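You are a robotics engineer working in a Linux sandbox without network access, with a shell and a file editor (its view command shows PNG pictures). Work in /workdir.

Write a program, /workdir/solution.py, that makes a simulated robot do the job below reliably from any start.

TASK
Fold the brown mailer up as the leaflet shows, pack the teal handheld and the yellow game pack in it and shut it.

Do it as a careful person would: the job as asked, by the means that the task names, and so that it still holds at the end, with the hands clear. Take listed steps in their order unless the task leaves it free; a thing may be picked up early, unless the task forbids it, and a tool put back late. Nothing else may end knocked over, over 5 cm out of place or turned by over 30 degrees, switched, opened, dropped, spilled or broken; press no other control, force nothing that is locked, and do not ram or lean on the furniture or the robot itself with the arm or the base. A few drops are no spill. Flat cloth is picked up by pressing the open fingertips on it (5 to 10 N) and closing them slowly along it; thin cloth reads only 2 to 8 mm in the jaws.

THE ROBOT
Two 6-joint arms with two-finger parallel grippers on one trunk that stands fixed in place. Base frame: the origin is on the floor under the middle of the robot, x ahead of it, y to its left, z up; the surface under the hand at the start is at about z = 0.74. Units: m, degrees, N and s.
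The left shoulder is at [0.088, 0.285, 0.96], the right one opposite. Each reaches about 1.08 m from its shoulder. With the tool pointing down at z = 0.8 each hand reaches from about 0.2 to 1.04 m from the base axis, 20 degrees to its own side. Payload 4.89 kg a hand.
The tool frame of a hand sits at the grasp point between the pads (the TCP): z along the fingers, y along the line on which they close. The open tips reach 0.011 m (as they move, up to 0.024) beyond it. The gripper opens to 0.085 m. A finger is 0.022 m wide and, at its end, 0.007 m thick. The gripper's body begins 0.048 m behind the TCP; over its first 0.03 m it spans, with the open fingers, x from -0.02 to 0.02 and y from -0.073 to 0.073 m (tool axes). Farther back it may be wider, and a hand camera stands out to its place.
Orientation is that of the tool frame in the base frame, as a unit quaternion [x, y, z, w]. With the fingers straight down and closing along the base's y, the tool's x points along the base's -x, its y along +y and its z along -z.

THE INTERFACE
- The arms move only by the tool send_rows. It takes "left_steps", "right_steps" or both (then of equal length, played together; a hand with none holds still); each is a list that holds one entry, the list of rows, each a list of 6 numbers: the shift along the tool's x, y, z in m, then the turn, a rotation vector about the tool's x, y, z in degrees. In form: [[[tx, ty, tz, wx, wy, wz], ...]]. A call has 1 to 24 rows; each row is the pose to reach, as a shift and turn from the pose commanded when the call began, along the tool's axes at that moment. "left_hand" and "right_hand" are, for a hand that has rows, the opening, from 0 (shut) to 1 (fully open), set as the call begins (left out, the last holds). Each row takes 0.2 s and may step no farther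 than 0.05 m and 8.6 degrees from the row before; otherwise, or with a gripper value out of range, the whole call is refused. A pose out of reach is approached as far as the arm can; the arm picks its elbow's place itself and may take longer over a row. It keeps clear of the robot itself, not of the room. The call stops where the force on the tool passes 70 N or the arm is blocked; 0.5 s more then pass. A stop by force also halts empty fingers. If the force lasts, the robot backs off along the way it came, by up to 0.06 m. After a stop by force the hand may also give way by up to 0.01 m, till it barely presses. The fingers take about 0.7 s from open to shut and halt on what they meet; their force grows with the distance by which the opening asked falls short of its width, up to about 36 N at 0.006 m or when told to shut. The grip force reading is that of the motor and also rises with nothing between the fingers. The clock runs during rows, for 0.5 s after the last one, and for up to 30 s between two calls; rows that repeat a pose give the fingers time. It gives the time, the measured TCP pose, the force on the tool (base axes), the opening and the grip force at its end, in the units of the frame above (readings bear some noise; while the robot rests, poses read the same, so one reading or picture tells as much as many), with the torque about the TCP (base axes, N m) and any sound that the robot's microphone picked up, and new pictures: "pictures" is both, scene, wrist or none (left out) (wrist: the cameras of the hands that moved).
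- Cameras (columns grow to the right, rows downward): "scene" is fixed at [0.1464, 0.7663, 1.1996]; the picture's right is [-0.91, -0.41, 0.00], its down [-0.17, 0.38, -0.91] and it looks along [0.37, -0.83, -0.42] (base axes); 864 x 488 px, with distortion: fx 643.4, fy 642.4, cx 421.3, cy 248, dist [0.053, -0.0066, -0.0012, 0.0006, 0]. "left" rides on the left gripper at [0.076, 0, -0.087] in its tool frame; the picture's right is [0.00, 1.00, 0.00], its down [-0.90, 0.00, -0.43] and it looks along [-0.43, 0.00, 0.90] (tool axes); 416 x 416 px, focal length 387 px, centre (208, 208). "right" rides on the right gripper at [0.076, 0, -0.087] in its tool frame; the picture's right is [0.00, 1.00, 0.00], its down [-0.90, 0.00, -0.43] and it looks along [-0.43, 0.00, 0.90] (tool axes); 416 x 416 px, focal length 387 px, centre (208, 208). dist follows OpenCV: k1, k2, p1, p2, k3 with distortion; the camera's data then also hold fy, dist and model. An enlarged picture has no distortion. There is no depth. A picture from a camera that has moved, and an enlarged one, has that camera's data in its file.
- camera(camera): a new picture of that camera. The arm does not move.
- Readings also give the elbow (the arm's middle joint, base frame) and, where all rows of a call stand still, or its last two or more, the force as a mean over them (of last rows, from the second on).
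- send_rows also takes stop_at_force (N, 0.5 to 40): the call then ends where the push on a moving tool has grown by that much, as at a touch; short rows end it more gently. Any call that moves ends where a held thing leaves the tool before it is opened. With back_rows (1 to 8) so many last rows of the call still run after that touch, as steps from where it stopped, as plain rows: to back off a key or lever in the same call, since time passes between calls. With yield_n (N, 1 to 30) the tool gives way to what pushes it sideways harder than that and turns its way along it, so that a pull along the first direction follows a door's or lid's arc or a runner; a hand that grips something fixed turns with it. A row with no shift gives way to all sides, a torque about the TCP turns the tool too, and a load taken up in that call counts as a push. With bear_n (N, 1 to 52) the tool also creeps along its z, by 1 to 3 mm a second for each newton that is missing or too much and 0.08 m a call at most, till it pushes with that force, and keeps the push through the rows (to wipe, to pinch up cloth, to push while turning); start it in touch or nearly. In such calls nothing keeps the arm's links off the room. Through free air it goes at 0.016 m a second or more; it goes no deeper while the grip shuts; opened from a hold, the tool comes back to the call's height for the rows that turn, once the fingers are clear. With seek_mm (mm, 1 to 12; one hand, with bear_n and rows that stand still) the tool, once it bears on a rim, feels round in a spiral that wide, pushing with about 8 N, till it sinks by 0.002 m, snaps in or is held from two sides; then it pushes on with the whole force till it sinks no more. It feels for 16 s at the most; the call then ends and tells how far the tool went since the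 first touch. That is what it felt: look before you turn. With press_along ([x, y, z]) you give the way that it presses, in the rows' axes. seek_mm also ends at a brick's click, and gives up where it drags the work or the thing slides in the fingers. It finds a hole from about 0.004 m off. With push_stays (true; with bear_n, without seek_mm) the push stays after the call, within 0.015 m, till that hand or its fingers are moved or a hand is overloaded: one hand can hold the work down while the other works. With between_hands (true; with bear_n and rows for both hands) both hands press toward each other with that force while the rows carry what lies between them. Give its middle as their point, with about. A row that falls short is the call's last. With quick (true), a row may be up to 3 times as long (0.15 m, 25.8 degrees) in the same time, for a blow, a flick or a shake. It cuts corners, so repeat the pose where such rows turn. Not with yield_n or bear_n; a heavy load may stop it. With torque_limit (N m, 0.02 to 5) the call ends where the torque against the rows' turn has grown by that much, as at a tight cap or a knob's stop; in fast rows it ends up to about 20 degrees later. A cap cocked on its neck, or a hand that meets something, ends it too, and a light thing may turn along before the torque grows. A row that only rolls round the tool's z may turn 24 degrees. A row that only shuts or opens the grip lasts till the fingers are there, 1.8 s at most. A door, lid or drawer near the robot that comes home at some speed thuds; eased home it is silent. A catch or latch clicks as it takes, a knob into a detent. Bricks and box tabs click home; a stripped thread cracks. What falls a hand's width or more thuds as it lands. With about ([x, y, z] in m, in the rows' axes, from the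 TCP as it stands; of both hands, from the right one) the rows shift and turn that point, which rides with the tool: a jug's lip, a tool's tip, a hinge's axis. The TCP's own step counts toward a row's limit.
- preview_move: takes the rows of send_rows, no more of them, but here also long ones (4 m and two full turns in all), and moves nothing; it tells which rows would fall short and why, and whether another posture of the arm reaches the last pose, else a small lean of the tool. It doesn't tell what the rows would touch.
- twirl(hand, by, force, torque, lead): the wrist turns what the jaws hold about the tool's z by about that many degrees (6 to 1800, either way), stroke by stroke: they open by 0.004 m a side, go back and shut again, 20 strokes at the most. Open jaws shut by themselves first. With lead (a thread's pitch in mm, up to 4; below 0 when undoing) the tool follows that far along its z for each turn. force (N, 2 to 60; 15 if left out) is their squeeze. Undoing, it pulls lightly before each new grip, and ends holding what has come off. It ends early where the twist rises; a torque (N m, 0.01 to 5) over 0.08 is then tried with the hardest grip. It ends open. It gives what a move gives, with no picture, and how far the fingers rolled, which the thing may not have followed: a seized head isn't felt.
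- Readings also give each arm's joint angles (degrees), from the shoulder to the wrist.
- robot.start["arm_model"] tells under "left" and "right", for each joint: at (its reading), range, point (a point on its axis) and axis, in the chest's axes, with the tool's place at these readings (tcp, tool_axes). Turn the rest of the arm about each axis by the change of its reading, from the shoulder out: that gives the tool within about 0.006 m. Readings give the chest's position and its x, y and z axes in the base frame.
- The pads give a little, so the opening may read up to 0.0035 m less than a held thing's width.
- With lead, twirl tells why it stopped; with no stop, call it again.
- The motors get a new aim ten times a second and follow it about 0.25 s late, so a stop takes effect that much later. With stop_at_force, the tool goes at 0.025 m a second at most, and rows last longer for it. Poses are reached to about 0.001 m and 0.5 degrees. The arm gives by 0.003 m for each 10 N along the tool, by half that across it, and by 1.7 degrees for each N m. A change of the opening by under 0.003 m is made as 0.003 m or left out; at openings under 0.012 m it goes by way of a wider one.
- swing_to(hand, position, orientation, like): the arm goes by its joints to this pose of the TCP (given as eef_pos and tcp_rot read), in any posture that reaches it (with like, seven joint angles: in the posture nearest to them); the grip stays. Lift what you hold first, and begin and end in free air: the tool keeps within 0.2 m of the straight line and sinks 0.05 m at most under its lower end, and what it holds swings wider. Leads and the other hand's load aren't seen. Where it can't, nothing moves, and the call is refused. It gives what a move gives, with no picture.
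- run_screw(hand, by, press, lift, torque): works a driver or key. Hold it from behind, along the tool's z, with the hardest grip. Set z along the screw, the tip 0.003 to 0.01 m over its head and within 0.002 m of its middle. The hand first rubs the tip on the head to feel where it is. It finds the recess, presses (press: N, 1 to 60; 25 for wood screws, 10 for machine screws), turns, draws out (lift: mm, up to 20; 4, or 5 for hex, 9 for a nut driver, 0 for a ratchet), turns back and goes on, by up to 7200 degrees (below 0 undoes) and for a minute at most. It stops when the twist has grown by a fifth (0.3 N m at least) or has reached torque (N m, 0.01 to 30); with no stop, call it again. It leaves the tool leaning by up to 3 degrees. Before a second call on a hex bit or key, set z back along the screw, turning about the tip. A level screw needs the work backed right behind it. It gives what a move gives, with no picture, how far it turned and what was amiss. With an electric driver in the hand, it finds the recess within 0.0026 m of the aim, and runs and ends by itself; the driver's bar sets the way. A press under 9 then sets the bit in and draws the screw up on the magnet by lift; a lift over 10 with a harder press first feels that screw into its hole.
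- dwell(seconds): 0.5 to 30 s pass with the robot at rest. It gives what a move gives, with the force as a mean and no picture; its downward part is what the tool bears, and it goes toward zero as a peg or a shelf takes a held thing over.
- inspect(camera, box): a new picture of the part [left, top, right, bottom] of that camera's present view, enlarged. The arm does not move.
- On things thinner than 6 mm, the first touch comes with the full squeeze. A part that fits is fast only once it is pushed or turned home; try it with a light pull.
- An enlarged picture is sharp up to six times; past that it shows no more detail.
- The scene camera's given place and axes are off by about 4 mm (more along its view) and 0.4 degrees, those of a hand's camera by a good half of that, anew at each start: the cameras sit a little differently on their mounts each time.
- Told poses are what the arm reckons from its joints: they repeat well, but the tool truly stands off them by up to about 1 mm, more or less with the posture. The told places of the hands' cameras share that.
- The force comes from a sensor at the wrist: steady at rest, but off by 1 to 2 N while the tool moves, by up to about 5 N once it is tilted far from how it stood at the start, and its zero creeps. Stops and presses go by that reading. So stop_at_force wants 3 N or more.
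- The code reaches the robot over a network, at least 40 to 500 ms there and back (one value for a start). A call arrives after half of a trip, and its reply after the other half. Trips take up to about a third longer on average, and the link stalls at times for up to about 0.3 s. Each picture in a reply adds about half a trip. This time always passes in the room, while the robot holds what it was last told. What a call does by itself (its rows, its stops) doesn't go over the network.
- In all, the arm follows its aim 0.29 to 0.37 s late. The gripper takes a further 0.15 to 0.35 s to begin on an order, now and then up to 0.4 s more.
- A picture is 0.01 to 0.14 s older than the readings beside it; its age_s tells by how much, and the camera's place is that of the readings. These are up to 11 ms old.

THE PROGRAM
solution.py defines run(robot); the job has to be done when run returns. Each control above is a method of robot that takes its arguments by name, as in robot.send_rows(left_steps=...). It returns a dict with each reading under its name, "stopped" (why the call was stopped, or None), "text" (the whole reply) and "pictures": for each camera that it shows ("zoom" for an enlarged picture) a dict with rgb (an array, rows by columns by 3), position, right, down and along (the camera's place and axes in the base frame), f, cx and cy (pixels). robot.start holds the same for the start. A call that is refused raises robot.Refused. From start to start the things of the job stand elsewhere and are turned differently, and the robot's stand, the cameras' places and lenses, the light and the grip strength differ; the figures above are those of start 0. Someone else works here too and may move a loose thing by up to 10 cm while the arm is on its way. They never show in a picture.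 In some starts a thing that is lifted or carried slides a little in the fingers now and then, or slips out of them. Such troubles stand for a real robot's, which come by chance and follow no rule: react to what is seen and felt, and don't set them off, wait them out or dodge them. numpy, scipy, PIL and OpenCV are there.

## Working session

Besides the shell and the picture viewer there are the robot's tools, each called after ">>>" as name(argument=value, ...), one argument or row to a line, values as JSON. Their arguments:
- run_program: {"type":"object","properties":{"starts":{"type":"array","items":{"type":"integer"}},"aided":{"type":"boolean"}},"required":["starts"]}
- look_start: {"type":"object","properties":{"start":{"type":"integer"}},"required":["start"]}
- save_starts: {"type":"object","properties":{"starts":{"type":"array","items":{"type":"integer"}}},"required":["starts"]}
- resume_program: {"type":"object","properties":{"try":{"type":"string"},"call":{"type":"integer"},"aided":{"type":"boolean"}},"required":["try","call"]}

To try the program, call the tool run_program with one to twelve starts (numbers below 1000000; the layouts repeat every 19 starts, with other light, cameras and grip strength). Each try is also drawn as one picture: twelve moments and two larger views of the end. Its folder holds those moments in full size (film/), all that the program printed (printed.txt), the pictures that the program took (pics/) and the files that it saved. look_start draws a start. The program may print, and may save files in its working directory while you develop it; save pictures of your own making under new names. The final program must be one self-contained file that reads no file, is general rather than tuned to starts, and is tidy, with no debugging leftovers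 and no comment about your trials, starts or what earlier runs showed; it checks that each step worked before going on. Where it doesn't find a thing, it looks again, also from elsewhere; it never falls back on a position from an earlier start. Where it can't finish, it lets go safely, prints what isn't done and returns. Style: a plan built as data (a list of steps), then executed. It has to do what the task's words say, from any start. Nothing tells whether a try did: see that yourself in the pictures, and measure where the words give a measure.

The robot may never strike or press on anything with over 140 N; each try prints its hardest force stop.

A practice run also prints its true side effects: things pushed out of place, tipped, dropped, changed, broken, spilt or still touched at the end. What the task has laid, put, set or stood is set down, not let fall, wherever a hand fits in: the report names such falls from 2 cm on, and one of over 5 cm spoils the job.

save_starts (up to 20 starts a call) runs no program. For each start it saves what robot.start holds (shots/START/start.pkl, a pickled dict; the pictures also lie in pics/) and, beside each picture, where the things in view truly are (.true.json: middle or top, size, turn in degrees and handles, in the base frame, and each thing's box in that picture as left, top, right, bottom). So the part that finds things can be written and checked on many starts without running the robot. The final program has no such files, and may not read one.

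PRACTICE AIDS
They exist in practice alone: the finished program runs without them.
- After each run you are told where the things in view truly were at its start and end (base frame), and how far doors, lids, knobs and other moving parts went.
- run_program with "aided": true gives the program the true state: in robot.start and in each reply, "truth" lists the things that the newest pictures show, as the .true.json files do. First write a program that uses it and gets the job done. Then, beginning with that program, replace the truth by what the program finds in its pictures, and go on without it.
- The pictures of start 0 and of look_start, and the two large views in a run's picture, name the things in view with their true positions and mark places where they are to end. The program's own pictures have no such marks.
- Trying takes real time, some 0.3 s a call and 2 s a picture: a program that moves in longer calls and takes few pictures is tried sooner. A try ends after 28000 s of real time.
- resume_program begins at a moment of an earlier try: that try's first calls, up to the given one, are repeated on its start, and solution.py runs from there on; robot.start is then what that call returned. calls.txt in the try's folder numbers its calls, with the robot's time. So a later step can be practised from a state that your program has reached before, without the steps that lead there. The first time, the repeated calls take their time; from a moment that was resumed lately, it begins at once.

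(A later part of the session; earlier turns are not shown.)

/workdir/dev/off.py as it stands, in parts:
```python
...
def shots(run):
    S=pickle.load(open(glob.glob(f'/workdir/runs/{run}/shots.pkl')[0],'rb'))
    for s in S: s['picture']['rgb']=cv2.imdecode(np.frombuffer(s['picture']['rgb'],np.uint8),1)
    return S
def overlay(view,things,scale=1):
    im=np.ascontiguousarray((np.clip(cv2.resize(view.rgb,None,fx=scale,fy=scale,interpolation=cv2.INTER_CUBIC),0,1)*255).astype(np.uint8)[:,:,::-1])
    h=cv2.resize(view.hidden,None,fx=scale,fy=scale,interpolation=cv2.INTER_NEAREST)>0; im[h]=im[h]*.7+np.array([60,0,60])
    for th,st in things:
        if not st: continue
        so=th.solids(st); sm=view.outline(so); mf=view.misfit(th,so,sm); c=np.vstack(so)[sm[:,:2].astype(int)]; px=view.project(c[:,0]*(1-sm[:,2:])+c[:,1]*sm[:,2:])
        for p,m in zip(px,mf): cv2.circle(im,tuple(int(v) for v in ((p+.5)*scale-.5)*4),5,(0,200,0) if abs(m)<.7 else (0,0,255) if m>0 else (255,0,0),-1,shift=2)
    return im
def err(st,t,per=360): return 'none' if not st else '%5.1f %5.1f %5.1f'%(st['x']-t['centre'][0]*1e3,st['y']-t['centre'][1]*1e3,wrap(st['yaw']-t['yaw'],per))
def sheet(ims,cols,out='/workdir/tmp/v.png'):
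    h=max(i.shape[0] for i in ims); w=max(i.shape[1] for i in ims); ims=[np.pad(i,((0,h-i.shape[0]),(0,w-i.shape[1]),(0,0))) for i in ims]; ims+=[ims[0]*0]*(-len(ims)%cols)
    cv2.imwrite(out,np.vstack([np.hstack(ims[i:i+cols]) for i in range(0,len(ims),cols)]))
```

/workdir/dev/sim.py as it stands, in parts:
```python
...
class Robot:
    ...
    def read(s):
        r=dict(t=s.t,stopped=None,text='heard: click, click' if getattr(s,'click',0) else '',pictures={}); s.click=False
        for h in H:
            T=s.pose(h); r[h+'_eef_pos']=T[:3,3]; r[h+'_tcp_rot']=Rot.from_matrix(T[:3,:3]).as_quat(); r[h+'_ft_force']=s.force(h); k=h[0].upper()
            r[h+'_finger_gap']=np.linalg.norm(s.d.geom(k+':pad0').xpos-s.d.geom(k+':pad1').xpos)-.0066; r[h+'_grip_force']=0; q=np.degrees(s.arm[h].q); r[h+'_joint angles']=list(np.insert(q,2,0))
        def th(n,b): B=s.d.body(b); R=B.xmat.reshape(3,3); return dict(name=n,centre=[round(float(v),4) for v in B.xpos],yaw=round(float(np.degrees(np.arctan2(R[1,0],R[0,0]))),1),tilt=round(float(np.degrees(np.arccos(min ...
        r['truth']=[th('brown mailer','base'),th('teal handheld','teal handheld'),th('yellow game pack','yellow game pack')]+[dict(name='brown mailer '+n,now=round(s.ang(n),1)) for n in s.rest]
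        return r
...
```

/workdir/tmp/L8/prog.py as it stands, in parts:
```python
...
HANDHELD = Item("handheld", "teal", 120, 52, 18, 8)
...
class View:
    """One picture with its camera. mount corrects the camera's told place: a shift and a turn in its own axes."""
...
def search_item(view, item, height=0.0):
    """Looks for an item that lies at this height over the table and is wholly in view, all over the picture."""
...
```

>>> run_program(
  starts=[21,36,31,28,22,27],
  aided=true,
)

```text
start 21: the program ran to its end; ended at 133 s after 67 calls; force stops 3, the hardest at 70 N; side effects: none; picture: runs/054_start21/film.png
truly, at the start (base frame, m): brown mailer middle [0.509, -0.121, 0.741], turned 131.0 degrees; teal handheld middle [0.65, -0.34, 0.749], turned 50.0 degrees; brown mailer inside top [0.506, -0.123, 0.743], turned 131.0 degrees; yellow game pack middle [0.494, 0.152, 0.748], turned -14.0 degrees; brown mailer left back ear middle [0.522, -0.265, 0.741], turned to 0.0 degrees (shut 90.0, open 0.0); brown mailer left lid wing middle [0.449, -0.313, 0.741], turned to 0.0 degrees (shut 90.0, open 0.0); brown mailer left outer wall middle [0.591, -0.216, 0.741], turned to -0.0 degrees (shut 90.0, open 0.0); brown mailer left wall top middle [0.612, -0.24, 0.741], turned to 0.0 degrees (shut 90.0, open 0.0); brown mailer left inner wall middle [0.634, -0.265, 0.741], turned to 0.0 degrees (shut 90.0, open 0.0); brown mailer back wall middle [0.444, -0.177, 0.741], turned to -0.0 degrees (shut 90.0, open 0.0); brown mailer lid middle [0.38, -0.232, 0.741], turned to -0.0 degrees (shut 90.0, open 0.0); brown mailer right front ear middle [0.496, 0.023, 0.741], turned to -0.0 degrees (shut 90.0, open 0.0); brown mailer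 left front ear middle [0.65, -0.154, 0.741], turned to -0.0 degrees (shut 90.0, open 0.0); brown mailer tuck flap middle [0.319, -0.285, 0.741], turned to -0.0 degrees (shut 90.0, open 0.0); brown mailer right wall top middle [0.405, -0.001, 0.741], turned to 0.0 degrees (shut 90.0, open 0.0); brown mailer right inner wall middle [0.384, 0.023, 0.741], turned to 0.0 degrees (shut 90.0, open 0.0)
truly, at the end (base frame, m): brown mailer middle [0.527, -0.105, 0.742], turned 132.0 degrees; teal handheld middle [0.65, -0.34, 0.749], turned 50.0 degrees; brown mailer inside top [0.524, -0.108, 0.743], turned 132.0 degrees; yellow game pack middle [0.494, 0.152, 0.748], turned -14.0 degrees; brown mailer right wall top middle [0.421, 0.013, 0.742], turned to -0.0 degrees (shut 90.0, open 0.0); brown mailer right inner wall middle [0.4, 0.037, 0.742], turned to -0.0 degrees (shut 90.0, open 0.0); brown mailer right outer wall middle [0.443, -0.012, 0.742], turned to 0.0 degrees (shut 90.0, open 0.0); brown mailer lid middle [0.4, -0.219, 0.742], turned to 0.3 degrees (shut 90.0, open 0.0); brown mailer right back ear middle [0.385, -0.074, 0.742], turned to 0.0 degrees (shut 90.0, open 0.0); brown mailer right front ear middle [0.512, 0.039, 0.742], turned to 0.0 degrees (shut 90.0, open 0.0); brown mailer back wall middle [0.463, -0.163, 0.741], turned to -0.0 degrees (shut 90.0, open 0.0); brown mailer tuck flap middle [0.34, -0.273, 0.742], turned to -0.0 degrees (shut 90.0, open 0.0); brown mailer left lid wing middle [0.47, -0.299, 0.742], turned to 0.1 degrees (shut 90.0, open 0.0); brown mailer right lid wing middle [0.328, -0.141, 0.742], turned to 0.0 degrees (shut 90.0, open 0.0); brown mailer left back ear middle [0.542, -0.249, 0.742], turned to 0.1 degrees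 (shut 90.0, open 0.0); brown mailer front wall middle [0.591, -0.048, 0.742], turned to 0.2 degrees (shut 90.0, open 0.0)
truly, parts that move: brown mailer left back ear turns from 90 (shut) to 0 (open) degrees: 0 at the start, 0 to 0.1 on the way, 0.1 at the end; brown mailer left lid wing turns from 90 (shut) to 0 (open) degrees: 0 at the start, 0 to 0.1 on the way, 0.1 at the end; brown mailer left outer wall turns from 90 (shut) to 0 (open) degrees: -0 at the start, -0 to 0.1 on the way, 0 at the end; brown mailer left wall top turns from 90 (shut) to 0 (open) degrees: 0 at the start, 0 to 0 on the way, -0 at the end; brown mailer left inner wall turns from 90 (shut) to 0 (open) degrees: 0 at the start, 0 to 0 on the way, 0 at the end; brown mailer back wall turns from 90 (shut) to 0 (open) degrees: -0 at the start, -0 to -0 on the way, -0 at the end; brown mailer lid turns from 90 (shut) to 0 (open) degrees: -0 at the start, -0 to 0.3 on the way, 0.3 at the end; brown mailer right front ear turns from 90 (shut) to 0 (open) degrees: -0 at the start, -0 to -0 on the way, 0 at the end
#24 42s lift the lid's edge FAILED @510,-120,131 (1.0 0.9 -0.2) lid=0/-0 
Trying to lift the lid's edge: stopped in row 7 (right hand): the force on the tool passed its limit at 70 N (the readings are from after the stop); the commanded pose is now the measured one
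#42 78s lift the lid's edge FAILED @517,-114,131 (0.7 0.4 0.0) lid=1/0 
Trying to lift the lid's edge: stopped in row 7 (right hand): the force on the tool passed its limit at 70 N (the readings are from after the stop); the commanded pose is now the measured one
#60 114s lift the lid's edge FAILED @522,-110,131 (1.3 0.2 -0.5) lid=1/0 
Trying to lift the lid's edge: stopped in row 6 (right hand): the force on the tool passed its limit at 70 N (the readings are from after the stop); the commanded pose is now the measured one
Not done: lift the lid's edge; raise the back wall; bring the mailer square before the robot; lift the front wall; fold the back wall up; fold the front wall up; fold the right back ear in; fold the right front ear in; set the walls upright; lift the right side's edge; roll the right side wall in and lock it; fold the left back ear in; fold the left front ear in; lift the left side's edge; roll the left side wall in and lock it; fold the lid's left wing in; fold the lid's right wing in; fold the lid's flap; pack the handheld; slide the handheld to the back wall; pack the game pack; shut the lid

start 36: the program ran to its end; ended at 789 s after 380 calls; force stops 0; side effects: none; picture: runs/054_start36/film.png
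truly, at the start (base frame, m): brown mailer middle [0.313, -0.005, 0.741], turned -93.0 degrees; teal handheld middle [0.516, -0.277, 0.749], turned 110.0 degrees; brown mailer inside top [0.317, -0.005, 0.743], turned -93.0 degrees; yellow game pack middle [0.424, 0.194, 0.748], turned -64.0 degrees; mailer leaflet middle [0.715, -0.158, 0.873], turned -92.0 degrees; yellow cloth middle [0.54, -0.464, 0.756], its own corners [[0.515, -0.395, 0.741], [0.464, -0.478, 0.741], [0.594, -0.583, 0.741], [0.634, -0.405, 0.741]], 34% lying open; brown mailer right lid wing middle [0.478, -0.12, 0.741], turned to 0.0 degrees (shut 90.0, open 0.0); brown mailer right back ear middle [0.391, -0.127, 0.741], turned to 0.0 degrees (shut 90.0, open 0.0); brown mailer left lid wing middle [0.489, 0.092, 0.741], turned to 0.0 degrees (shut 90.0, open 0.0); brown mailer right inner wall middle [0.303, -0.196, 0.741], turned to 0.0 degrees (shut 90.0, open 0.0); brown mailer left back ear middle [0.403, 0.108, 0.741], turned to 0.0 degrees (shut 90.0, open 0.0); brown mailer right wall top middle [0.304, -0.163, 0.741], turned to 0.0 degrees (shut 90.0, open 0.0); brown mailer left inner wall middle [0.323, 0.185, 0.741], turned to 0.0 degrees (shut 90.0, open 0.0); brown mailer right outer wall middle [0.306, -0.13, 0.741], turned to -0.0 degrees (shut 90.0, open 0.0); brown mailer left wall top middle [0.321, 0.153, 0.741], turned to 0.0 degrees (shut 90.0, open 0.0); brown mailer tuck flap middle [0.563, -0.018, 0.741], turned to -0.0 degrees (shut 90.0, open 0.0)
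truly, at the end (base frame, m): brown mailer middle [0.382, -0.014, 0.741], turned -91.0 degrees; teal handheld middle [0.41, -0.014, 0.752], turned 89.0 degrees; brown mailer inside top [0.386, -0.014, 0.743], turned -91.0 degrees; yellow game pack middle [0.359, 0.001, 0.751], turned -91.0 degrees; brown mailer left wall top middle [0.384, 0.079, 0.8], turned to 93.2 degrees (shut 90.0, open 0.0); brown mailer right wall top middle [0.38, -0.106, 0.8], turned to 92.2 degrees (shut 90.0, open 0.0); brown mailer right front ear middle [0.348, -0.106, 0.77], turned to 89.5 degrees (shut 90.0, open 0.0); brown mailer left lid wing middle [0.384, 0.068, 0.777], turned to 96.6 degrees (shut 90.0, open 0.0); brown mailer right lid wing middle [0.38, -0.097, 0.777], turned to 93.4 degrees (shut 90.0, open 0.0); brown mailer lid middle [0.382, -0.014, 0.799], turned to 90.8 degrees (shut 90.0, open 0.0); brown mailer left outer wall middle [0.384, 0.082, 0.771], turned to 89.5 degrees (shut 90.0, open 0.0); brown mailer right outer wall middle [0.38, -0.11, 0.771], turned to 89.5 degrees (shut 90.0, open 0.0); brown mailer left inner wall middle [0.384, 0.075, 0.771], turned to 86.1 degrees (shut 90.0, open 0.0); brown mailer right inner wall middle [0.38, -0.103, 0.771], turned to 87.1 degrees (shut 90.0, open 0.0); brown mailer front wall middle [0.325, -0.012, 0.771], turned to 89.2 degrees (shut 90.0, open 0.0); brown mailer tuck flap middle [0.328, -0.013, 0.771], turned to 88.8 degrees (shut 90.0, open 0.0)
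truly, parts that move: brown mailer right lid wing turns from 90 (shut) to 0 (open) degrees: 0 at the start, 0 to 162.3 on the way, 93.4 at the end; brown mailer right back ear turns from 90 (shut) to 0 (open) degrees: 0 at the start, -54.4 to 149 on the way, 89.5 at the end; brown mailer left lid wing turns from 90 (shut) to 0 (open) degrees: 0 at the start, 0 to 167.1 on the way, 96.6 at the end; brown mailer right inner wall turns from 90 (shut) to 0 (open) degrees: 0 at the start, 0 to 132 on the way, 87.1 at the end; brown mailer left back ear turns from 90 (shut) to 0 (open) degrees: 0 at the start, -54.4 to 158.9 on the way, 89.5 at the end; brown mailer right wall top turns from 90 (shut) to 0 (open) degrees: 0 at the start, -0.6 to 94.4 on the way, 92.2 at the end; brown mailer left inner wall turns from 90 (shut) to 0 (open) degrees: 0 at the start, 0 to 140.7 on the way, 86.1 at the end; brown mailer right outer wall turns from 90 (shut) to 0 (open) degrees: -0 at the start, -0 to 90.5 on the way, 89.5 at the end
#281 595s pack the handheld FAILED @381,-12,-91 (0.9 -0.3 -0.3)  h? g(0.7 0.3 -0.5)
Trying to pack the handheld: the handheld is not where it was
The mailer is folded, packed and shut.

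start 31: the program ran to its end; ended at 792 s after 381 calls; force stops 0; side effects: none; picture: runs/054_start31/film.png
truly, at the start (base frame, m): brown mailer middle [0.448, 0.027, 0.741], turned -62.0 degrees; teal handheld middle [0.571, -0.239, 0.749], turned -87.0 degrees; brown mailer inside top [0.451, 0.029, 0.743], turned -62.0 degrees; yellow game pack middle [0.455, 0.257, 0.748], turned 134.0 degrees; brown mailer right inner wall middle [0.537, -0.142, 0.741], turned to 0.0 degrees (shut 90.0, open 0.0); brown mailer right wall top middle [0.522, -0.113, 0.741], turned to 0.0 degrees (shut 90.0, open 0.0); brown mailer right outer wall middle [0.506, -0.084, 0.741], turned to -0.0 degrees (shut 90.0, open 0.0); brown mailer right back ear middle [0.578, -0.037, 0.741], turned to 0.0 degrees (shut 90.0, open 0.0); brown mailer left lid wing middle [0.55, 0.201, 0.741], turned to 0.0 degrees (shut 90.0, open 0.0); brown mailer right front ear middle [0.428, -0.116, 0.741], turned to -0.0 degrees (shut 90.0, open 0.0); brown mailer left back ear middle [0.468, 0.17, 0.741], turned to 0.0 degrees (shut 90.0, open 0.0); brown mailer lid middle [0.599, 0.107, 0.741], turned to -0.0 degrees (shut 90.0, open 0.0); brown mailer back wall middle [0.524, 0.067, 0.741], turned to -0.0 degrees (shut 90.0, open 0.0); brown mailer left outer wall middle [0.389, 0.138, 0.741], turned to -0.0 degrees (shut 90.0, open 0.0); brown mailer left wall top middle [0.374, 0.167, 0.741], turned to 0.0 degrees (shut 90.0, open 0.0); brown mailer right lid wing middle [0.649, 0.013, 0.741], turned to 0.0 degrees (shut 90.0, open 0.0)
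truly, at the end (base frame, m): brown mailer middle [0.466, 0.033, 0.741], turned -92.0 degrees; teal handheld middle [0.495, 0.032, 0.752], turned -92.0 degrees; brown mailer inside top [0.47, 0.033, 0.743], turned -92.0 degrees; yellow game pack middle [0.442, 0.047, 0.751], turned 88.0 degrees; brown mailer right wall top middle [0.463, -0.059, 0.8], turned to 91.7 degrees (shut 90.0, open 0.0); brown mailer left wall top middle [0.469, 0.126, 0.8], turned to 93.0 degrees (shut 90.0, open 0.0); brown mailer right front ear middle [0.431, -0.058, 0.77], turned to 89.5 degrees (shut 90.0, open 0.0); brown mailer right lid wing middle [0.464, -0.049, 0.777], turned to 95.0 degrees (shut 90.0, open 0.0); brown mailer left lid wing middle [0.469, 0.115, 0.777], turned to 96.2 degrees (shut 90.0, open 0.0); brown mailer lid middle [0.467, 0.033, 0.798], turned to 91.3 degrees (shut 90.0, open 0.0); brown mailer right outer wall middle [0.463, -0.063, 0.771], turned to 89.5 degrees (shut 90.0, open 0.0); brown mailer right inner wall middle [0.463, -0.056, 0.771], turned to 87.6 degrees (shut 90.0, open 0.0); brown mailer left outer wall middle [0.469, 0.129, 0.771], turned to 89.5 degrees (shut 90.0, open 0.0); brown mailer left inner wall middle [0.469, 0.122, 0.771], turned to 86.3 degrees (shut 90.0, open 0.0); brown mailer front wall middle [0.409, 0.035, 0.771], turned to 89.3 degrees (shut 90.0, open 0.0); brown mailer tuck flap middle [0.412, 0.035, 0.77], turned to 88.3 degrees (shut 90.0, open 0.0)
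truly, parts that move: brown mailer right inner wall turns from 90 (shut) to 0 (open) degrees: 0 at the start, 0 to 131.4 on the way, 87.6 at the end; brown mailer right wall top turns from 90 (shut) to 0 (open) degrees: 0 at the start, -0.7 to 94.4 on the way, 91.7 at the end; brown mailer right outer wall turns from 90 (shut) to 0 (open) degrees: -0 at the start, -0 to 90.4 on the way, 89.5 at the end; brown mailer right back ear turns from 90 (shut) to 0 (open) degrees: 0 at the start, -51.5 to 147.7 on the way, 89.5 at the end; brown mailer left lid wing turns from 90 (shut) to 0 (open) degrees: 0 at the start, 0 to 167.7 on the way, 96.2 at the end; brown mailer right front ear turns from 90 (shut) to 0 (open) degrees: -0 at the start, -37.5 to 150 on the way, 89.5 at the end; brown mailer left back ear turns from 90 (shut) to 0 (open) degrees: 0 at the start, -51.5 to 158.1 on the way, 90.1 at the end; brown mailer lid turns from 90 (shut) to 0 (open) degrees: -0 at the start, -55.3 to 91.3 on the way, 91.3 at the end
#281 602s pack the handheld FAILED @464,29,-91 (0.1 -0.0 0.1)  h? g(0.5 0.2 -0.7)
Trying to pack the handheld: stopped in row 7 (right hand): the held thing left the tool; the commanded pose is now the measured one
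The mailer is folded, packed and shut.

start 28: the program ran to its end; ended at 724 s after 333 calls; force stops 0; side effects: none; picture: runs/054_start28/film.png
truly, at the start (base frame, m): brown mailer middle [0.318, 0.065, 0.741], turned -70.0 degrees; teal handheld middle [0.526, -0.209, 0.749], turned -174.0 degrees; brown mailer inside top [0.322, 0.066, 0.743], turned -70.0 degrees; yellow game pack middle [0.491, 0.326, 0.748], turned 88.0 degrees; yellow cloth middle [0.54, -0.364, 0.756], its own corners [[0.515, -0.295, 0.741], [0.464, -0.378, 0.741], [0.594, -0.483, 0.741], [0.634, -0.305, 0.741]], 34% lying open; brown mailer right inner wall middle [0.383, -0.114, 0.741], turned to 0.0 degrees (shut 90.0, open 0.0); brown mailer right lid wing middle [0.515, 0.024, 0.741], turned to 0.0 degrees (shut 90.0, open 0.0); brown mailer right back ear middle [0.438, -0.016, 0.741], turned to 0.0 degrees (shut 90.0, open 0.0); mailer leaflet middle [0.8, 0.05, 0.873], turned -98.0 degrees; brown mailer right wall top middle [0.372, -0.084, 0.741], turned to 0.0 degrees (shut 90.0, open 0.0); brown mailer right outer wall middle [0.361, -0.053, 0.741], turned to -0.0 degrees (shut 90.0, open 0.0); brown mailer left lid wing middle [0.442, 0.223, 0.741], turned to 0.0 degrees (shut 90.0, open 0.0); brown mailer tuck flap middle [0.554, 0.151, 0.741], turned to -0.0 degrees (shut 90.0, open 0.0)
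truly, at the end (base frame, m): brown mailer middle [0.412, 0.03, 0.741], turned -90.0 degrees; teal handheld middle [0.441, 0.029, 0.752], turned -90.0 degrees; brown mailer inside top [0.416, 0.03, 0.743], turned -90.0 degrees; yellow game pack middle [0.39, 0.044, 0.751], turned 89.0 degrees; brown mailer right wall top middle [0.412, -0.063, 0.8], turned to 92.2 degrees (shut 90.0, open 0.0); brown mailer left wall top middle [0.413, 0.122, 0.8], turned to 93.0 degrees (shut 90.0, open 0.0); brown mailer right front ear middle [0.381, -0.063, 0.77], turned to 89.5 degrees (shut 90.0, open 0.0); brown mailer right lid wing middle [0.413, -0.053, 0.777], turned to 95.9 degrees (shut 90.0, open 0.0); brown mailer left lid wing middle [0.413, 0.112, 0.777], turned to 95.5 degrees (shut 90.0, open 0.0); brown mailer lid middle [0.413, 0.03, 0.798], turned to 91.4 degrees (shut 90.0, open 0.0); brown mailer right outer wall middle [0.412, -0.066, 0.771], turned to 89.5 degrees (shut 90.0, open 0.0); brown mailer right inner wall middle [0.412, -0.059, 0.771], turned to 87.1 degrees (shut 90.0, open 0.0); brown mailer left outer wall middle [0.413, 0.126, 0.771], turned to 89.5 degrees (shut 90.0, open 0.0); brown mailer left inner wall middle [0.413, 0.118, 0.771], turned to 86.3 degrees (shut 90.0, open 0.0); brown mailer front wall middle [0.356, 0.03, 0.771], turned to 89.3 degrees (shut 90.0, open 0.0); brown mailer tuck flap middle [0.359, 0.03, 0.77], turned to 88.2 degrees (shut 90.0, open 0.0)
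truly, parts that move: brown mailer right inner wall turns from 90 (shut) to 0 (open) degrees: 0 at the start, 0 to 133.8 on the way, 87.1 at the end; brown mailer right lid wing turns from 90 (shut) to 0 (open) degrees: 0 at the start, 0 to 166.2 on the way, 95.9 at the end; brown mailer right back ear turns from 90 (shut) to 0 (open) degrees: 0 at the start, -52.4 to 152.7 on the way, 89.5 at the end; brown mailer right wall top turns from 90 (shut) to 0 (open) degrees: 0 at the start, -0.6 to 94.4 on the way, 92.2 at the end; brown mailer right outer wall turns from 90 (shut) to 0 (open) degrees: -0 at the start, -0 to 90.4 on the way, 89.5 at the end; brown mailer left lid wing turns from 90 (shut) to 0 (open) degrees: 0 at the start, 0 to 169 on the way, 95.5 at the end; brown mailer tuck flap turns from 90 (shut) to 0 (open) degrees: -0 at the start, -14.6 to 120.8 on the way, 88.2 at the end; brown mailer left back ear turns from 90 (shut) to 0 (open) degrees: 0 at the start, -52.4 to 158.1 on the way, 89.5 at the end
The mailer is folded, packed and shut.

start 22: the program ran to its end; ended at 841 s after 388 calls; force stops 1, the hardest at 70 N; side effects: none; picture: runs/054_start22/film.png
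truly, at the start (base frame, m): brown mailer middle [0.399, 0.02, 0.741], turned -106.0 degrees; teal handheld middle [0.588, -0.244, 0.749], turned -22.0 degrees; brown mailer inside top [0.403, 0.019, 0.743], turned -106.0 degrees; yellow game pack middle [0.699, 0.081, 0.748], turned -114.0 degrees; brown mailer right lid wing middle [0.534, -0.13, 0.741], turned to 0.0 degrees (shut 90.0, open 0.0); yellow cloth middle [0.64, -0.414, 0.756], its own corners [[0.615, -0.345, 0.741], [0.564, -0.428, 0.741], [0.694, -0.533, 0.741], [0.734, -0.355, 0.741]], 34% lying open; brown mailer right back ear middle [0.447, -0.116, 0.741], turned to 0.0 degrees (shut 90.0, open 0.0); brown mailer left lid wing middle [0.593, 0.074, 0.741], turned to 0.0 degrees (shut 90.0, open 0.0); brown mailer left back ear middle [0.513, 0.109, 0.741], turned to 0.0 degrees (shut 90.0, open 0.0); brown mailer tuck flap middle [0.64, -0.05, 0.741], turned to -0.0 degrees (shut 90.0, open 0.0); brown mailer left inner wall middle [0.452, 0.203, 0.741], turned to 0.0 degrees (shut 90.0, open 0.0); brown mailer lid middle [0.562, -0.028, 0.741], turned to -0.0 degrees (shut 90.0, open 0.0); brown mailer right inner wall middle [0.346, -0.163, 0.741], turned to 0.0 degrees (shut 90.0, open 0.0); brown mailer left wall top middle [0.443, 0.172, 0.741], turned to 0.0 degrees (shut 90.0, open 0.0); brown mailer right wall top middle [0.355, -0.132, 0.741], turned to 0.0 degrees (shut 90.0, open 0.0); brown mailer right outer wall middle [0.364, -0.1, 0.741], turned to -0.0 degrees (shut 90.0, open 0.0)
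truly, at the end (base frame, m): brown mailer middle [0.427, 0.012, 0.741], turned -88.0 degrees; teal handheld middle [0.455, 0.012, 0.752], turned 92.0 degrees; brown mailer inside top [0.431, 0.012, 0.743], turned -88.0 degrees; yellow game pack middle [0.403, 0.026, 0.751], turned -89.0 degrees; brown mailer left wall top middle [0.424, 0.104, 0.801], turned to 89.6 degrees (shut 90.0, open 0.0); brown mailer right wall top middle [0.429, -0.081, 0.801], turned to 87.7 degrees (shut 90.0, open 0.0); brown mailer left front ear middle [0.392, 0.103, 0.77], turned to 89.5 degrees (shut 90.0, open 0.0); brown mailer right front ear middle [0.398, -0.082, 0.77], turned to 89.5 degrees (shut 90.0, open 0.0); brown mailer left lid wing middle [0.425, 0.094, 0.777], turned to 96.4 degrees (shut 90.0, open 0.0); brown mailer right lid wing middle [0.43, -0.069, 0.777], turned to 99.3 degrees (shut 90.0, open 0.0); brown mailer lid middle [0.427, 0.012, 0.798], turned to 91.4 degrees (shut 90.0, open 0.0); brown mailer left outer wall middle [0.424, 0.108, 0.771], turned to 89.5 degrees (shut 90.0, open 0.0); brown mailer left inner wall middle [0.424, 0.1, 0.772], turned to 89.7 degrees (shut 90.0, open 0.0); brown mailer right inner wall middle [0.429, -0.077, 0.772], turned to 91.6 degrees (shut 90.0, open 0.0); brown mailer right outer wall middle [0.43, -0.084, 0.771], turned to 89.5 degrees (shut 90.0, open 0.0); brown mailer front wall middle [0.37, 0.01, 0.771], turned to 89.3 degrees (shut 90.0, open 0.0)
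truly, parts that move: brown mailer right lid wing turns from 90 (shut) to 0 (open) degrees: 0 at the start, -0.2 to 172 on the way, 99.3 at the end; brown mailer right back ear turns from 90 (shut) to 0 (open) degrees: 0 at the start, -39.7 to 153.9 on the way, 89.5 at the end; brown mailer left lid wing turns from 90 (shut) to 0 (open) degrees: 0 at the start, 0 to 167.8 on the way, 96.4 at the end; brown mailer left back ear turns from 90 (shut) to 0 (open) degrees: 0 at the start, -39.7 to 159.3 on the way, 89.5 at the end; brown mailer tuck flap turns from 90 (shut) to 0 (open) degrees: -0 at the start, -13.9 to 116.2 on the way, 88.2 at the end; brown mailer left inner wall turns from 90 (shut) to 0 (open) degrees: 0 at the start, 0 to 140.3 on the way, 89.7 at the end; brown mailer lid turns from 90 (shut) to 0 (open) degrees: -0 at the start, -56.1 to 91.4 on the way, 91.4 at the end; brown mailer right inner wall turns from 90 (shut) to 0 (open) degrees: 0 at the start, 0 to 131.9 on the way, 91.6 at the end
#213 469s lift the left side's edge FAILED @418,19,-87 (2.3 -0.1 0.7) li=0/-0 
Trying to lift the left side's edge: stopped in row 7 (left hand): the force on the tool passed its limit at 70 N (the readings are from after the stop); the commanded pose is now the measured one
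The mailer is folded, packed and shut.

start 27: the program ran to its end; ended at 89 s after 48 calls; force stops 0; side effects: none; picture: runs/054_start27/film.png
truly, at the start (base frame, m): brown mailer middle [0.336, -0.041, 0.741], turned -54.0 degrees; teal handheld middle [0.535, -0.207, 0.749], turned -121.0 degrees; brown mailer inside top [0.339, -0.038, 0.743], turned -54.0 degrees; yellow game pack middle [0.552, 0.238, 0.748], turned 55.0 degrees; yellow cloth middle [0.54, -0.414, 0.756], its own corners [[0.515, -0.345, 0.741], [0.464, -0.428, 0.741], [0.594, -0.533, 0.741], [0.634, -0.355, 0.741]], 34% lying open; brown mailer right inner wall middle [0.449, -0.194, 0.741], turned to 0.0 degrees (shut 90.0, open 0.0); mailer leaflet middle [0.808, -0.04, 0.873], turned -105.0 degrees; brown mailer right wall top middle [0.43, -0.168, 0.741], turned to 0.0 degrees (shut 90.0, open 0.0); brown mailer right back ear middle [0.474, -0.085, 0.741], turned to 0.0 degrees (shut 90.0, open 0.0); brown mailer tuck flap middle [0.538, 0.108, 0.741], turned to -0.0 degrees (shut 90.0, open 0.0); brown mailer right outer wall middle [0.41, -0.142, 0.741], turned to -0.0 degrees (shut 90.0, open 0.0); brown mailer right lid wing middle [0.537, -0.025, 0.741], turned to 0.0 degrees (shut 90.0, open 0.0); brown mailer left lid wing middle [0.411, 0.146, 0.741], turned to 0.0 degrees (shut 90.0, open 0.0); brown mailer lid middle [0.473, 0.06, 0.741], turned to -0.0 degrees (shut 90.0, open 0.0); brown mailer right front ear middle [0.337, -0.185, 0.741], turned to -0.0 degrees (shut 90.0, open 0.0); brown mailer back wall middle [0.405, 0.01, 0.741], turned to -0.0 degrees (shut 90.0, open 0.0)
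truly, at the end (base frame, m): brown mailer middle [0.337, -0.041, 0.741], turned -54.0 degrees; teal handheld middle [0.535, -0.207, 0.749], turned -121.0 degrees; brown mailer inside top [0.34, -0.038, 0.743], turned -54.0 degrees; yellow game pack middle [0.552, 0.238, 0.748], turned 55.0 degrees; brown mailer left lid wing middle [0.387, 0.128, 0.818], turned to -0.0 degrees (shut 90.0, open 0.0); brown mailer tuck flap middle [0.491, 0.073, 0.879], turned to 0.8 degrees (shut 90.0, open 0.0); brown mailer lid middle [0.449, 0.043, 0.817], turned to 14.8 degrees (shut 90.0, open 0.0); brown mailer left back ear middle [0.331, 0.101, 0.758], turned to 0.0 degrees (shut 90.0, open 0.0); brown mailer back wall middle [0.402, 0.007, 0.759], turned to 35.1 degrees (shut 90.0, open 0.0); brown mailer left outer wall middle [0.262, 0.061, 0.742], turned to 0.0 degrees (shut 90.0, open 0.0); brown mailer left wall top middle [0.243, 0.087, 0.742], turned to -0.0 degrees (shut 90.0, open 0.0); brown mailer left inner wall middle [0.224, 0.113, 0.742], turned to -0.0 degrees (shut 90.0, open 0.0); brown mailer right lid wing middle [0.513, -0.043, 0.818], turned to -0.0 degrees (shut 90.0, open 0.0); brown mailer right back ear middle [0.47, -0.088, 0.758], turned to 0.0 degrees (shut 90.0, open 0.0); brown mailer left front ear middle [0.199, 0.004, 0.742], turned to 0.0 degrees (shut 90.0, open 0.0); brown mailer front wall middle [0.268, -0.091, 0.742], turned to 0.1 degrees (shut 90.0, open 0.0)
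truly, parts that move: brown mailer right inner wall turns from 90 (shut) to 0 (open) degrees: 0 at the start, 0 to 0 on the way, -0 at the end; brown mailer right wall top turns from 90 (shut) to 0 (open) degrees: 0 at the start, 0 to 0 on the way, -0 at the end; brown mailer right back ear turns from 90 (shut) to 0 (open) degrees: 0 at the start, 0 to 0 on the way, 0 at the end; brown mailer tuck flap turns from 90 (shut) to 0 (open) degrees: -0 at the start, -0 to 10 on the way, 0.8 at the end; brown mailer right outer wall turns from 90 (shut) to 0 (open) degrees: -0 at the start, -0 to -0 on the way, 0 at the end; brown mailer right lid wing turns from 90 (shut) to 0 (open) degrees: 0 at the start, 0 to 0 on the way, -0 at the end; brown mailer left lid wing turns from 90 (shut) to 0 (open) degrees: 0 at the start, 0 to 0 on the way, -0 at the end; brown mailer lid turns from 90 (shut) to 0 (open) degrees: -0 at the start, -0 to 36.1 on the way, 14.8 at the end
#36 72s raise the back wall FAILED @336,-40,306 (-1.0 1.2 0.4) back=1/35 lid=9/15 
Trying to raise the back wall: the left hand can't reach so far
The left hand could not get clear: the left hand can't reach so far
#42 82s raise the back wall FAILED @336,-40,306 (-1.0 1.2 0.4) back=1/35 lid=9/15 
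Trying to raise the back wall: the left hand can't reach so far
The left hand could not get clear: the left hand can't reach so far
#46 87s raise the back wall FAILED @336,-40,306 (-1.0 1.2 0.4) back=1/35 lid=9/15 
Trying to raise the back wall: the left hand can't reach so far
The left hand could not get clear: the left hand can't reach so far
Not done: raise the back wall; bring the mailer square before the robot; lift the front wall; fold the back wall up; fold the front wall up; fold the right back ear in; fold the right front ear in; set the walls upright; lift the right side's edge; roll the right side wall in and lock it; fold the left back ear in; fold the left front ear in; lift the left side's edge; roll the left side wall in and lock it; fold the lid's left wing in; fold the lid's right wing in; fold the lid's flap; pack the handheld; slide the handheld to the back wall; pack the game pack; shut the lid
```

```bash
cd /workdir; sed -n 8,24p runs/054_start21/log.txt | cut -c1-200; echo; grep -n "==>" runs/054_start21/log.txt | head -3; echo ---36; awk '/== pack the handheld/{f=1} f{print} /== slide/{exit}' runs/054_start36/log.txt | cut -c1-160 | head -50
```

```text
==>  @509,-120,131 h(2.5 -5.5 -1.5) g(2.4 0.6 -1.1)
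== make room for the folding
==>  @509,-120,131 h(2.5 -5.5 -1.5) g(2.4 0.6 -1.1)
== lift the lid's edge
  #14 23s r 5 tip [ 406. -236. 1036.] F [-0.2  0.1 -0.3] g85.3 other 0
  #15 27s l 14 tip [ 61.  -22.1 137.9] F [-0.8 -0.4  0.9] g0.0 other -1
  look 7 r x1 moved 0.6 err (0.8 0.8 -0.1) lid=-0/-0 flap=0/-0 back=-1/-0 front=0/0
  #17 30s l 8 tip [  0.8 -27.3   8.7] F [-0.1 -0.4  0.3] g0.0 other -0
  #18 32s l 6 tip [  0.9 -27.1   4.2] F [ 6.4  1.  40.4] g0.0 other -0
  look 8 r x1 moved 0.3 err (1.0 0.9 -0.2) lid=0/-0 flap=0/-0 back=-1/-0 front=0/0
  #20 preview right hand would fall short: row 2 (row 2: the arm would meet the robot's body; short by 0.063 m and 0.0 degrees; another posture of the arm reaches t
  #21 preview every row is in reach
  #22 38s r 15 tip [  0.9 290.3  93.5] F [ 0.4  0.2 -0.9] g0.0 other 40
  #23 40s r 4 tip [  0.1 289.   13. ] F [ 0.4  0.  -1.2] g0.0 other 41
  #24 42s r 7 tip [  2.  286.6   3.7] F [ 1.1 -0.9  0.6] g0.0 other 3 stopped in row 7 (right hand): the force on the tool passed its limit at 70 N (the readings are from after the stop); the commande
==> FAILED @510,-120,131 
  #25 45s r 3 tip [  0.9 286.6   3.2] F [ 0.7  0.3 -0.3] g20.0 other 2

8:==>  @509,-120,131 h(2.5 -5.5 -1.5) g(2.4 0.6 -1.1)
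10:==>  @509,-120,131 h(2.5 -5.5 -1.5) g(2.4 0.6 -1.1)
23:==> FAILED @510,-120,131 
---36
== pack the handheld
  #260 567s l 3 tip [ 93.  -14.2   4.1] F [1.3 1.6 4.5] g34.8 other 1
  #261 569s l 5 tip [117.5 -26.5 129.2] F [-0.5 -0.8 -1.8] g34.1 other 0
  #262 572s l 8 tip [160.2  10.1 172.2] F [-2.3 -1.1 -1.3] g0.0 other 1
  look 47 r x1 moved 0.7 err (0.9 -0.1 -0.4) lid=-30/-30 flap=68/66 front=89/90
  #264 574s l 7 tip [91.   4.9 69.9] F [-2.  -0.2 -0.8] g0.0 other 0
  #265 576s l 6 tip [89.3  4.9 63.1] F [ 2.8 -4.3 30.2] g0.0 other 0
  look 48 r x1 moved 0.2 err (0.9 -0.3 -0.3) lid=-30/-30 flap=67/66 front=89/90
  #267 580s r 10 tip [266.1 144.6 147.9] F [0.7 0.3 0.4] g85.2 other 31
  #268 584s r 17 tip [  0.2   1.1 138.4] F [-0.9  0.6  0.3] g85.2 other 30
  #270 585s r 2 tip [ -0.2  -0.6 138.7] F [-1.   0.2  0.4] g85.2 other 31
  #272 587s r 3 tip [-54.9   0.1 137.8] F [-0.9 -0.1  0.8] g85.2 other 33
  #274 589s r 3 tip [-25.2  50.3 162.9] F [-1.3 -0.2  0.5] g85.2 other 33
  #276 591s r 3 tip [ -0.2  -0.  138.1] F [-0.9  0.6  0.4] g85.2 other 33
  #278 593s r 3 tip [-54.9   0.5 138. ] F [-0.2  0.3  0.4] g85.2 other 34
  #280 595s r 3 tip [-24.9  49.4 163. ] F [-0.8  0.6  0.4] g85.2 other 33
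==> FAILED @381,-12,-91 h? g(0.7 0.3 -0.5)
  #282 596s r 3 tip [310.  108.  162.9] F [0.9 0.  0.2] g85.2 other 34
  #283 598s r 4 tip [309.8 107.9 233.4] F [ 0.8 -0.5  0.3] g85.2 other 34
  #284 601s r 10 tip [ 278. -128. 1037.] F [ 1.2 -0.7  0.7] g85.2 other 33
  #285 602s l 1 tip [88.5  5.3 65.3] F [-0.9  1.5  2.9] g0.0 other 0
  #286 604s l 5 tip [156.9   9.6 175.9] F [-1.6 -1.  -1.6] g0.0 other 0
  #287 607s l 10 tip [ 277.  101. 1019.] F [-0.3 -0.9 -0.9] g84.7 other 0
== pack the handheld
  #288 609s l 6 tip [373.  36. 994.] F [-1.2  0.6  0.2] g84.7 other 1
  #290 611s l 5 tip [386. -23. 994.] F [-0.3  1.9  0.7] g84.7 other 1
  #292 613s l 6 tip [ 356.  -32. 1020.] F [0.2 0.8 1. ] g84.7 other 1
  #294 616s l 8 tip [ 277.  104. 1037.] F [-0.3 -1.1 -1.3] g84.7 other 1
  #295 619s l 9 tip [ 416.  147. 1099.] F [-0.7  0.6  0.5] g84.7 other 0
  #297 622s l 9 tip [ 277.  105. 1037.] F [-0.6 -0.7 -0.8] g84.7 other 1
  #298 624s r 9 tip [ 418. -172. 1099.] F [-0.8 -1.3  1.8] g85.2 other -1
  #300 627s r 9 tip [ 277. -129. 1037.] F [ 1.3 -0.4  0.8] g85.2 other -1
  #301 630s l 10 tip [159.   10.  193.6] F [-1.8 -0.7 -0.9] g0.0 other 1
  look 61 r x1 moved 1.0 err (1.1 -0.0 -0.4) lid=-30/-30 flap=67/66 front=89/90
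  #303 633s l 8 tip [91.4  4.1 69.6] F [-1.9 -0.7 -1. ] g0.0 other 1
  #304 635s l 6 tip [90.   4.6 63.2] F [ 4.2 -7.5 32. ] g0.0 other 1
  look 62 r x1 moved 0.1 err (1.1 -0.1 -0.4) lid=-30/-30 flap=67/66 front=89/90
  #306 638s r 10 tip [198.7 183.6 147.9] F [ 0.9 -0.2  0.7] g85.2 other 31
  #307 642s r 16 tip [ -0.1  -0.5 138.3] F [-1.2  0.2  0.7] g85.2 other 31
  #309 644s r 4 tip [-0.4  0.8 37.7] F [-1.   0.4  1.1] g68.4 other 31
  #310 646s r 1 tip [-1.4  0.8 10. ] F [-0.9  0.2  0.7] g68.4 other 31
  #311 649s r 5 tip [-1.4  0.4  6.6] F [-1.5 -1.1  2.8] g52.1 other 31
  #312 650s r 4 tip [-0.9  0.9 84.1] F [-0.9  0.1 -0.1] g52.1 other 31
  #313 655s r 18 tip [ 1.2  0.2 83.3] F [ 0.5 -0.5 -0.3] g52.1 other 34
  #314 659s r 2 tip [ 0.7 -0.2 15.9] F [ 1.7  0.1 -0.6] g52.1 other 34 stopped in row 2 (right hand): the force on the tool changed by as much as was asked; the
  #315 661s r 4 tip [ 1.3  0.1 18. ] F [ 0.6 -1.4  1.7] g59.3 other 33
  #316 662s r 4 tip [ 1.4  0.1 83.4] F [0.6 0.1 0.6] g59.3 other 32
  #317 664s r 3 tip [  0.7 -64.8 154.9] F [1.4 0.  0.5] g59.3 other 32
  #318 665s r 4 tip [374. -62. 995.] F [-0.5 -0.8  0.6] g85.2 other 34
==>  @381,-13,-91 h(0.3 1.5 -0.6) g(0.7 0.3 -0.5)
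```

```bash
cd /workdir; echo ---22; awk '/== roll the right/{f=1} f{print} /== fold the left back/{exit}' runs/054_start22/log.txt | cut -c1-190 | tail -12;  awk '/== lift the left/{f=1} f{print} /== roll the left/{exit}' runs/054_start22/log.txt | cut -c1-190 | head -42; awk '/== roll the left/{f=1} f{print} /== fold the lid/{exit}' runs/054_start22/log.txt | cut -c1-190 | tail -12; cat dev/off.py
```

```text
---22
  #173 379s r 2 tip [87.7  0.5 19. ] F [2.1 1.2 1.8] g21.1 other 40
  #174 381s r 7 tip [89.6 16.8 21.9] F [ 7.6 11.4  0.6] g16.8 other 42 stopped in row 6 (right hand): the held thing left the tool; the commanded pose is now the measured one
  #175 384s r 4 tip [87.  25.7 29.3] F [ 7.4 -0.3  4.5] g21.1 other 39
  #176 386s r 8 tip [92.7 25.9 25.6] F [ 8.5 -0.  24. ] g9.2 other 39
  #177 390s r 13 tip [92.4 25.9 22.3] F [ 8.8 -0.3 52.7] g10.0 other 39
  #178 393s r 13 tip [91.1 23.7 17.5] F [ 4.2  0.1 52.5] g12.7 other 38 heard: click, click
  #179 394s r 1 tip [91.1 26.5 25.8] F [ 1.7 -0.  -0.6] g13.2 other 39
  #180 396s r 2 tip [90.4 26.1 97. ] F [-0.8  1.   0.1] g30.0 other 39
  #181 398s r 9 tip [ 308.  -96. 1022.] F [0.4 0.4 0.1] g85.2 other 40
  look 38 r x1 moved 7.3 err (2.6 0.7 0.6) lid=-25/-23 flap=7/10 front=89/88 ro=89/90 rr=90/88 ri=90/91 back=89/88
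==>  @418,20,-87 
== fold the left back ear in
== lift the left side's edge
  #204 454s r 1 tip [5.1 0.5 7.1] F [-1.2  2.9  9.8] g0.0 other -1
  #205 456s r 5 tip [ 49.4   1.5 130. ] F [ 0.4 -0.7 -0.2] g0.0 other -1
  #206 457s r 2 tip [ 72.    1.  129.9] F [ 0.1 -0.5  0.5] g0.0 other -0
  look 43 l x1 moved 0.6 err (2.3 0.2 0.7) lid=-24/-23 flap=7/10 front=89/89
  #208 460s r 7 tip [28.5  0.1  9.2] F [ 0.4 -0.4  0.4] g0.0 other -0
  #209 462s r 6 tip [28.5  0.4  6.7] F [ 2.6 -8.1 39. ] g0.0 other -0
  look 44 l x1 moved 0.4 err (2.3 -0.1 0.7) lid=-24/-23 flap=6/10 front=89/89
  #211 466s l 9 tip [231.2  -1.3  89.8] F [0.6 1.  0.9] g0.0 other 39
  #212 467s l 3 tip [229.    0.7  10.3] F [0.1 0.2 0.3] g0.0 other 39
  #213 469s l 7 tip [227.3   1.    0.9] F [0.6 0.8 1.1] g1.2 other 4 stopped in row 7 (left hand): the force on the tool passed its limit at 70 N (the readings are from after the stop); the 
==> FAILED @418,19,-87 
  #214 471s l 3 tip [227.3   1.9   0.5] F [ 1.4 -0.   3.6] g20.8 other 4
  #215 474s l 4 tip [227.3   1.5  70.8] F [ 0.2  0.3 -0.2] g20.8 other 4
  #216 477s l 9 tip [ 314.  135. 1036.] F [1.1 0.7 0. ] g84.8 other 4
  #217 478s r 1 tip [28.8  1.2 18.5] F [ 0.2 -0.6  0.1] g0.0 other 0
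  #218 480s r 5 tip [ 73.2   2.4 144.8] F [ 0.3 -0.5 -0.1] g0.0 other -0
  #219 482s r 6 tip [ 315.  -99. 1033.] F [0.3 0.5 0. ] g85.2 other -0
== lift the left side's edge
  look 45 l x1 moved 8.3 err (3.3 0.2 0.9) lid=-24/-23 flap=8/10 front=89/89 li=1/1
  #221 485s r 6 tip [ 72.    2.3 148.2] F [ 0.4 -0.8  0.9] g0.0 other -0
  look 46 l x1 moved 0.4 err (3.1 -0.1 0.9) lid=-25/-23 flap=11/10 front=89/89
  #223 488s r 8 tip [27.7  0.1  9. ] F [ 0.6 -0.7  0.9] g0.0 other -1
  #224 490s r 6 tip [27.8 -0.2  6.6] F [ 2.9 -8.  39. ] g0.0 other -1
  look 47 l x1 moved 0.4 err (2.8 0.1 0.9) lid=-24/-23 flap=7/10 front=89/89
  #226 493s l 9 tip [229.7  -0.9  90.1] F [0.2 0.  0.5] g0.0 other 39
  #227 495s l 4 tip [230.3  -0.3   9.7] F [0.5 0.5 0.3] g0.0 other 39
  #228 497s l 7 tip [228.1   0.3   0.1] F [ 1.4 -0.2  7.9] g0.0 other 39
  #229 503s l 24 tip [192.9   0.2  50.4] F [3.7 1.6 1.8] g0.0 other 39
  #230 504s l 1 tip [192.9   0.2  50.3] F [3.6 1.2 1.6] g0.0 other 39
  #231 506s l 3 tip [224.5   0.6 129.1] F [0.4 0.2 0.1] g0.0 other 39
  #232 509s l 9 tip [ 317.  128. 1036.] F [ 1.   0.4 -0.4] g85.2 other 39
  look 48 l x1 moved 0.9 err (2.2 -0.2 1.1) lid=-24/-23 flap=7/10 front=89/89 li=23/25
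==>  @420,11,-87 
== roll the left side wall in and lock it
  #246 536s l 1 tip [87.8  0.  19.6] F [ 0.6 -1.   1.3] g20.8 other 39
  #247 538s l 7 tip [88.8 23.1 25.4] F [8.3 5.8 0.4] g17.3 other 40 stopped in row 7 (left hand): the held thing left the tool; the commanded pose is now the measured one
  #248 540s l 3 tip [86.9 27.7 28.8] F [ 7.8 -0.8  5.2] g20.8 other 40
  #249 543s l 8 tip [92.4 28.  25. ] F [11.4  0.3 21.6] g9.6 other 40
  #250 546s l 13 tip [92.3 27.8 20.2] F [11.7  2.3 48.6] g10.3 other 40 heard: click, click
  #251 550s l 13 tip [91.1 25.6 16. ] F [ 6.8  1.4 53.2] g12.7 other 39
  #252 551s l 1 tip [91.1 28.4 24.5] F [2.6 0.6 1. ] g13.2 other 40
  #253 552s l 2 tip [89.9 28.1 96. ] F [2.  1.  0.7] g30.0 other 40
  #254 555s l 9 tip [ 315.  125. 1021.] F [ 1.1  0.6 -0.2] g85.2 other 40
  look 49 l x1 moved 5.9 err (2.5 -0.5 0.8) lid=-24/-23 flap=14/10 front=89/89 lo=89/90 lr=90/92 li=90/88 back=89/89
==>  @423,11,-88 
== fold the lid's left wing in
"""Offline replay helpers."""
import sys,pickle,glob,time; sys.path.insert(0,'/workdir/dev')
exec(''.join(open(f).read()+'\n' for f in sorted(glob.glob('/workdir/src/*.py'))))
np.set_printoptions(precision=2,suppress=True,linewidth=200)
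def shots(run):
    S=pickle.load(open(glob.glob(f'/workdir/runs/{run}/shots.pkl')[0],'rb'))
    for s in S: s['picture']['rgb']=cv2.imdecode(np.frombuffer(s['picture']['rgb'],np.uint8),1)
    return S
def overlay(view,things,scale=1):
    im=np.ascontiguousarray((np.clip(cv2.resize(view.rgb,None,fx=scale,fy=scale,interpolation=cv2.INTER_CUBIC),0,1)*255).astype(np.uint8)[:,:,::-1])
    h=cv2.resize(view.hidden,None,fx=scale,fy=scale,interpolation=cv2.INTER_NEAREST)>0; im[h]=im[h]*.7+np.array([60,0,60])
    for th,st in things:
        if not st: continue
        so=th.solids(st); sm=view.outline(so); mf=view.misfit(th,so,sm); c=np.vstack(so)[sm[:,:2].astype(int)]; px=view.project(c[:,0]*(1-sm[:,2:])+c[:,1]*sm[:,2:])
        for p,m in zip(px,mf): cv2.circle(im,tuple(int(v) for v in ((p+.5)*scale-.5)*4),5,(0,200,0) if abs(m)<.7 else (0,0,255) if m>0 else (255,0,0),-1,shift=2)
    return im
def err(st,t,per=360): return 'none' if not st else '%5.1f %5.1f %5.1f'%(st['x']-t['centre'][0]*1e3,st['y']-t['centre'][1]*1e3,wrap(st['yaw']-t['yaw'],per))
def sheet(ims,cols,out='/workdir/tmp/v.png'):
    h=max(i.shape[0] for i in ims); w=max(i.shape[1] for i in ims); ims=[np.pad(i,((0,h-i.shape[0]),(0,w-i.shape[1]),(0,0))) for i in ims]; ims+=[ims[0]*0]*(-len(ims)%cols)
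    cv2.imwrite(out,np.vstack([np.hstack(ims[i:i+cols]) for i in range(0,len(ims),cols)]))
```

```bash
cd /workdir; cat > tmp/a.py <<'E'
exec(open('dev/off.py').read())
S=shots('054_start36'); ims=[]
for i,s in enumerate(S):
    if 262<=s['call']<=308:
        v=View(s['picture'],s['mount'],s['occluders']); st=search_item(v,HANDHELD); t=s['truth'].get('teal handheld')
        print(i,s['call'],t,err(st,t,180))
        if s['call'] in(266,269,271,273,275,299,308,296): ims.append(cv2.resize(overlay(v,[(HANDHELD,st)]),None,fx=.75,fy=.75))
sheet(ims,4)
E
python3 tmp/a.py
```

```text
47 263 {'centre': [0.56, -0.204, 0.749], 'yaw': 104.0, 'tilt': 0} none
48 266 {'centre': [0.56, -0.204, 0.749], 'yaw': 104.0, 'tilt': 0} none
49 269 {'centre': [0.56, -0.204, 0.749], 'yaw': 104.0, 'tilt': 0} none
50 271 {'centre': [0.56, -0.204, 0.749], 'yaw': 104.0, 'tilt': 0} none
51 273 {'centre': [0.56, -0.204, 0.749], 'yaw': 104.0, 'tilt': 0} none
52 275 {'centre': [0.56, -0.204, 0.749], 'yaw': 104.0, 'tilt': 0} none
53 277 {'centre': [0.56, -0.204, 0.749], 'yaw': 104.0, 'tilt': 0} none
54 279 {'centre': [0.56, -0.204, 0.749], 'yaw': 104.0, 'tilt': 0} none
55 281 {'centre': [0.56, -0.204, 0.749], 'yaw': 104.0, 'tilt': 0} none
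56 289 {'centre': [0.56, -0.204, 0.749], 'yaw': 104.0, 'tilt': 0} none
57 291 {'centre': [0.56, -0.204, 0.749], 'yaw': 104.0, 'tilt': 0} none
58 293 {'centre': [0.56, -0.204, 0.749], 'yaw': 104.0, 'tilt': 0} none
59 296 {'centre': [0.56, -0.204, 0.749], 'yaw': 104.0, 'tilt': 0} none
60 299 {'centre': [0.56, -0.204, 0.749], 'yaw': 104.0, 'tilt': 0}  -0.1  -2.1   2.8
61 302 {'centre': [0.56, -0.204, 0.749], 'yaw': 104.0, 'tilt': 0} none
62 305 {'centre': [0.56, -0.204, 0.749], 'yaw': 104.0, 'tilt': 0} none
63 308 {'centre': [0.56, -0.204, 0.749], 'yaw': 104.0, 'tilt': 0}  -1.1   0.5  -0.1
```

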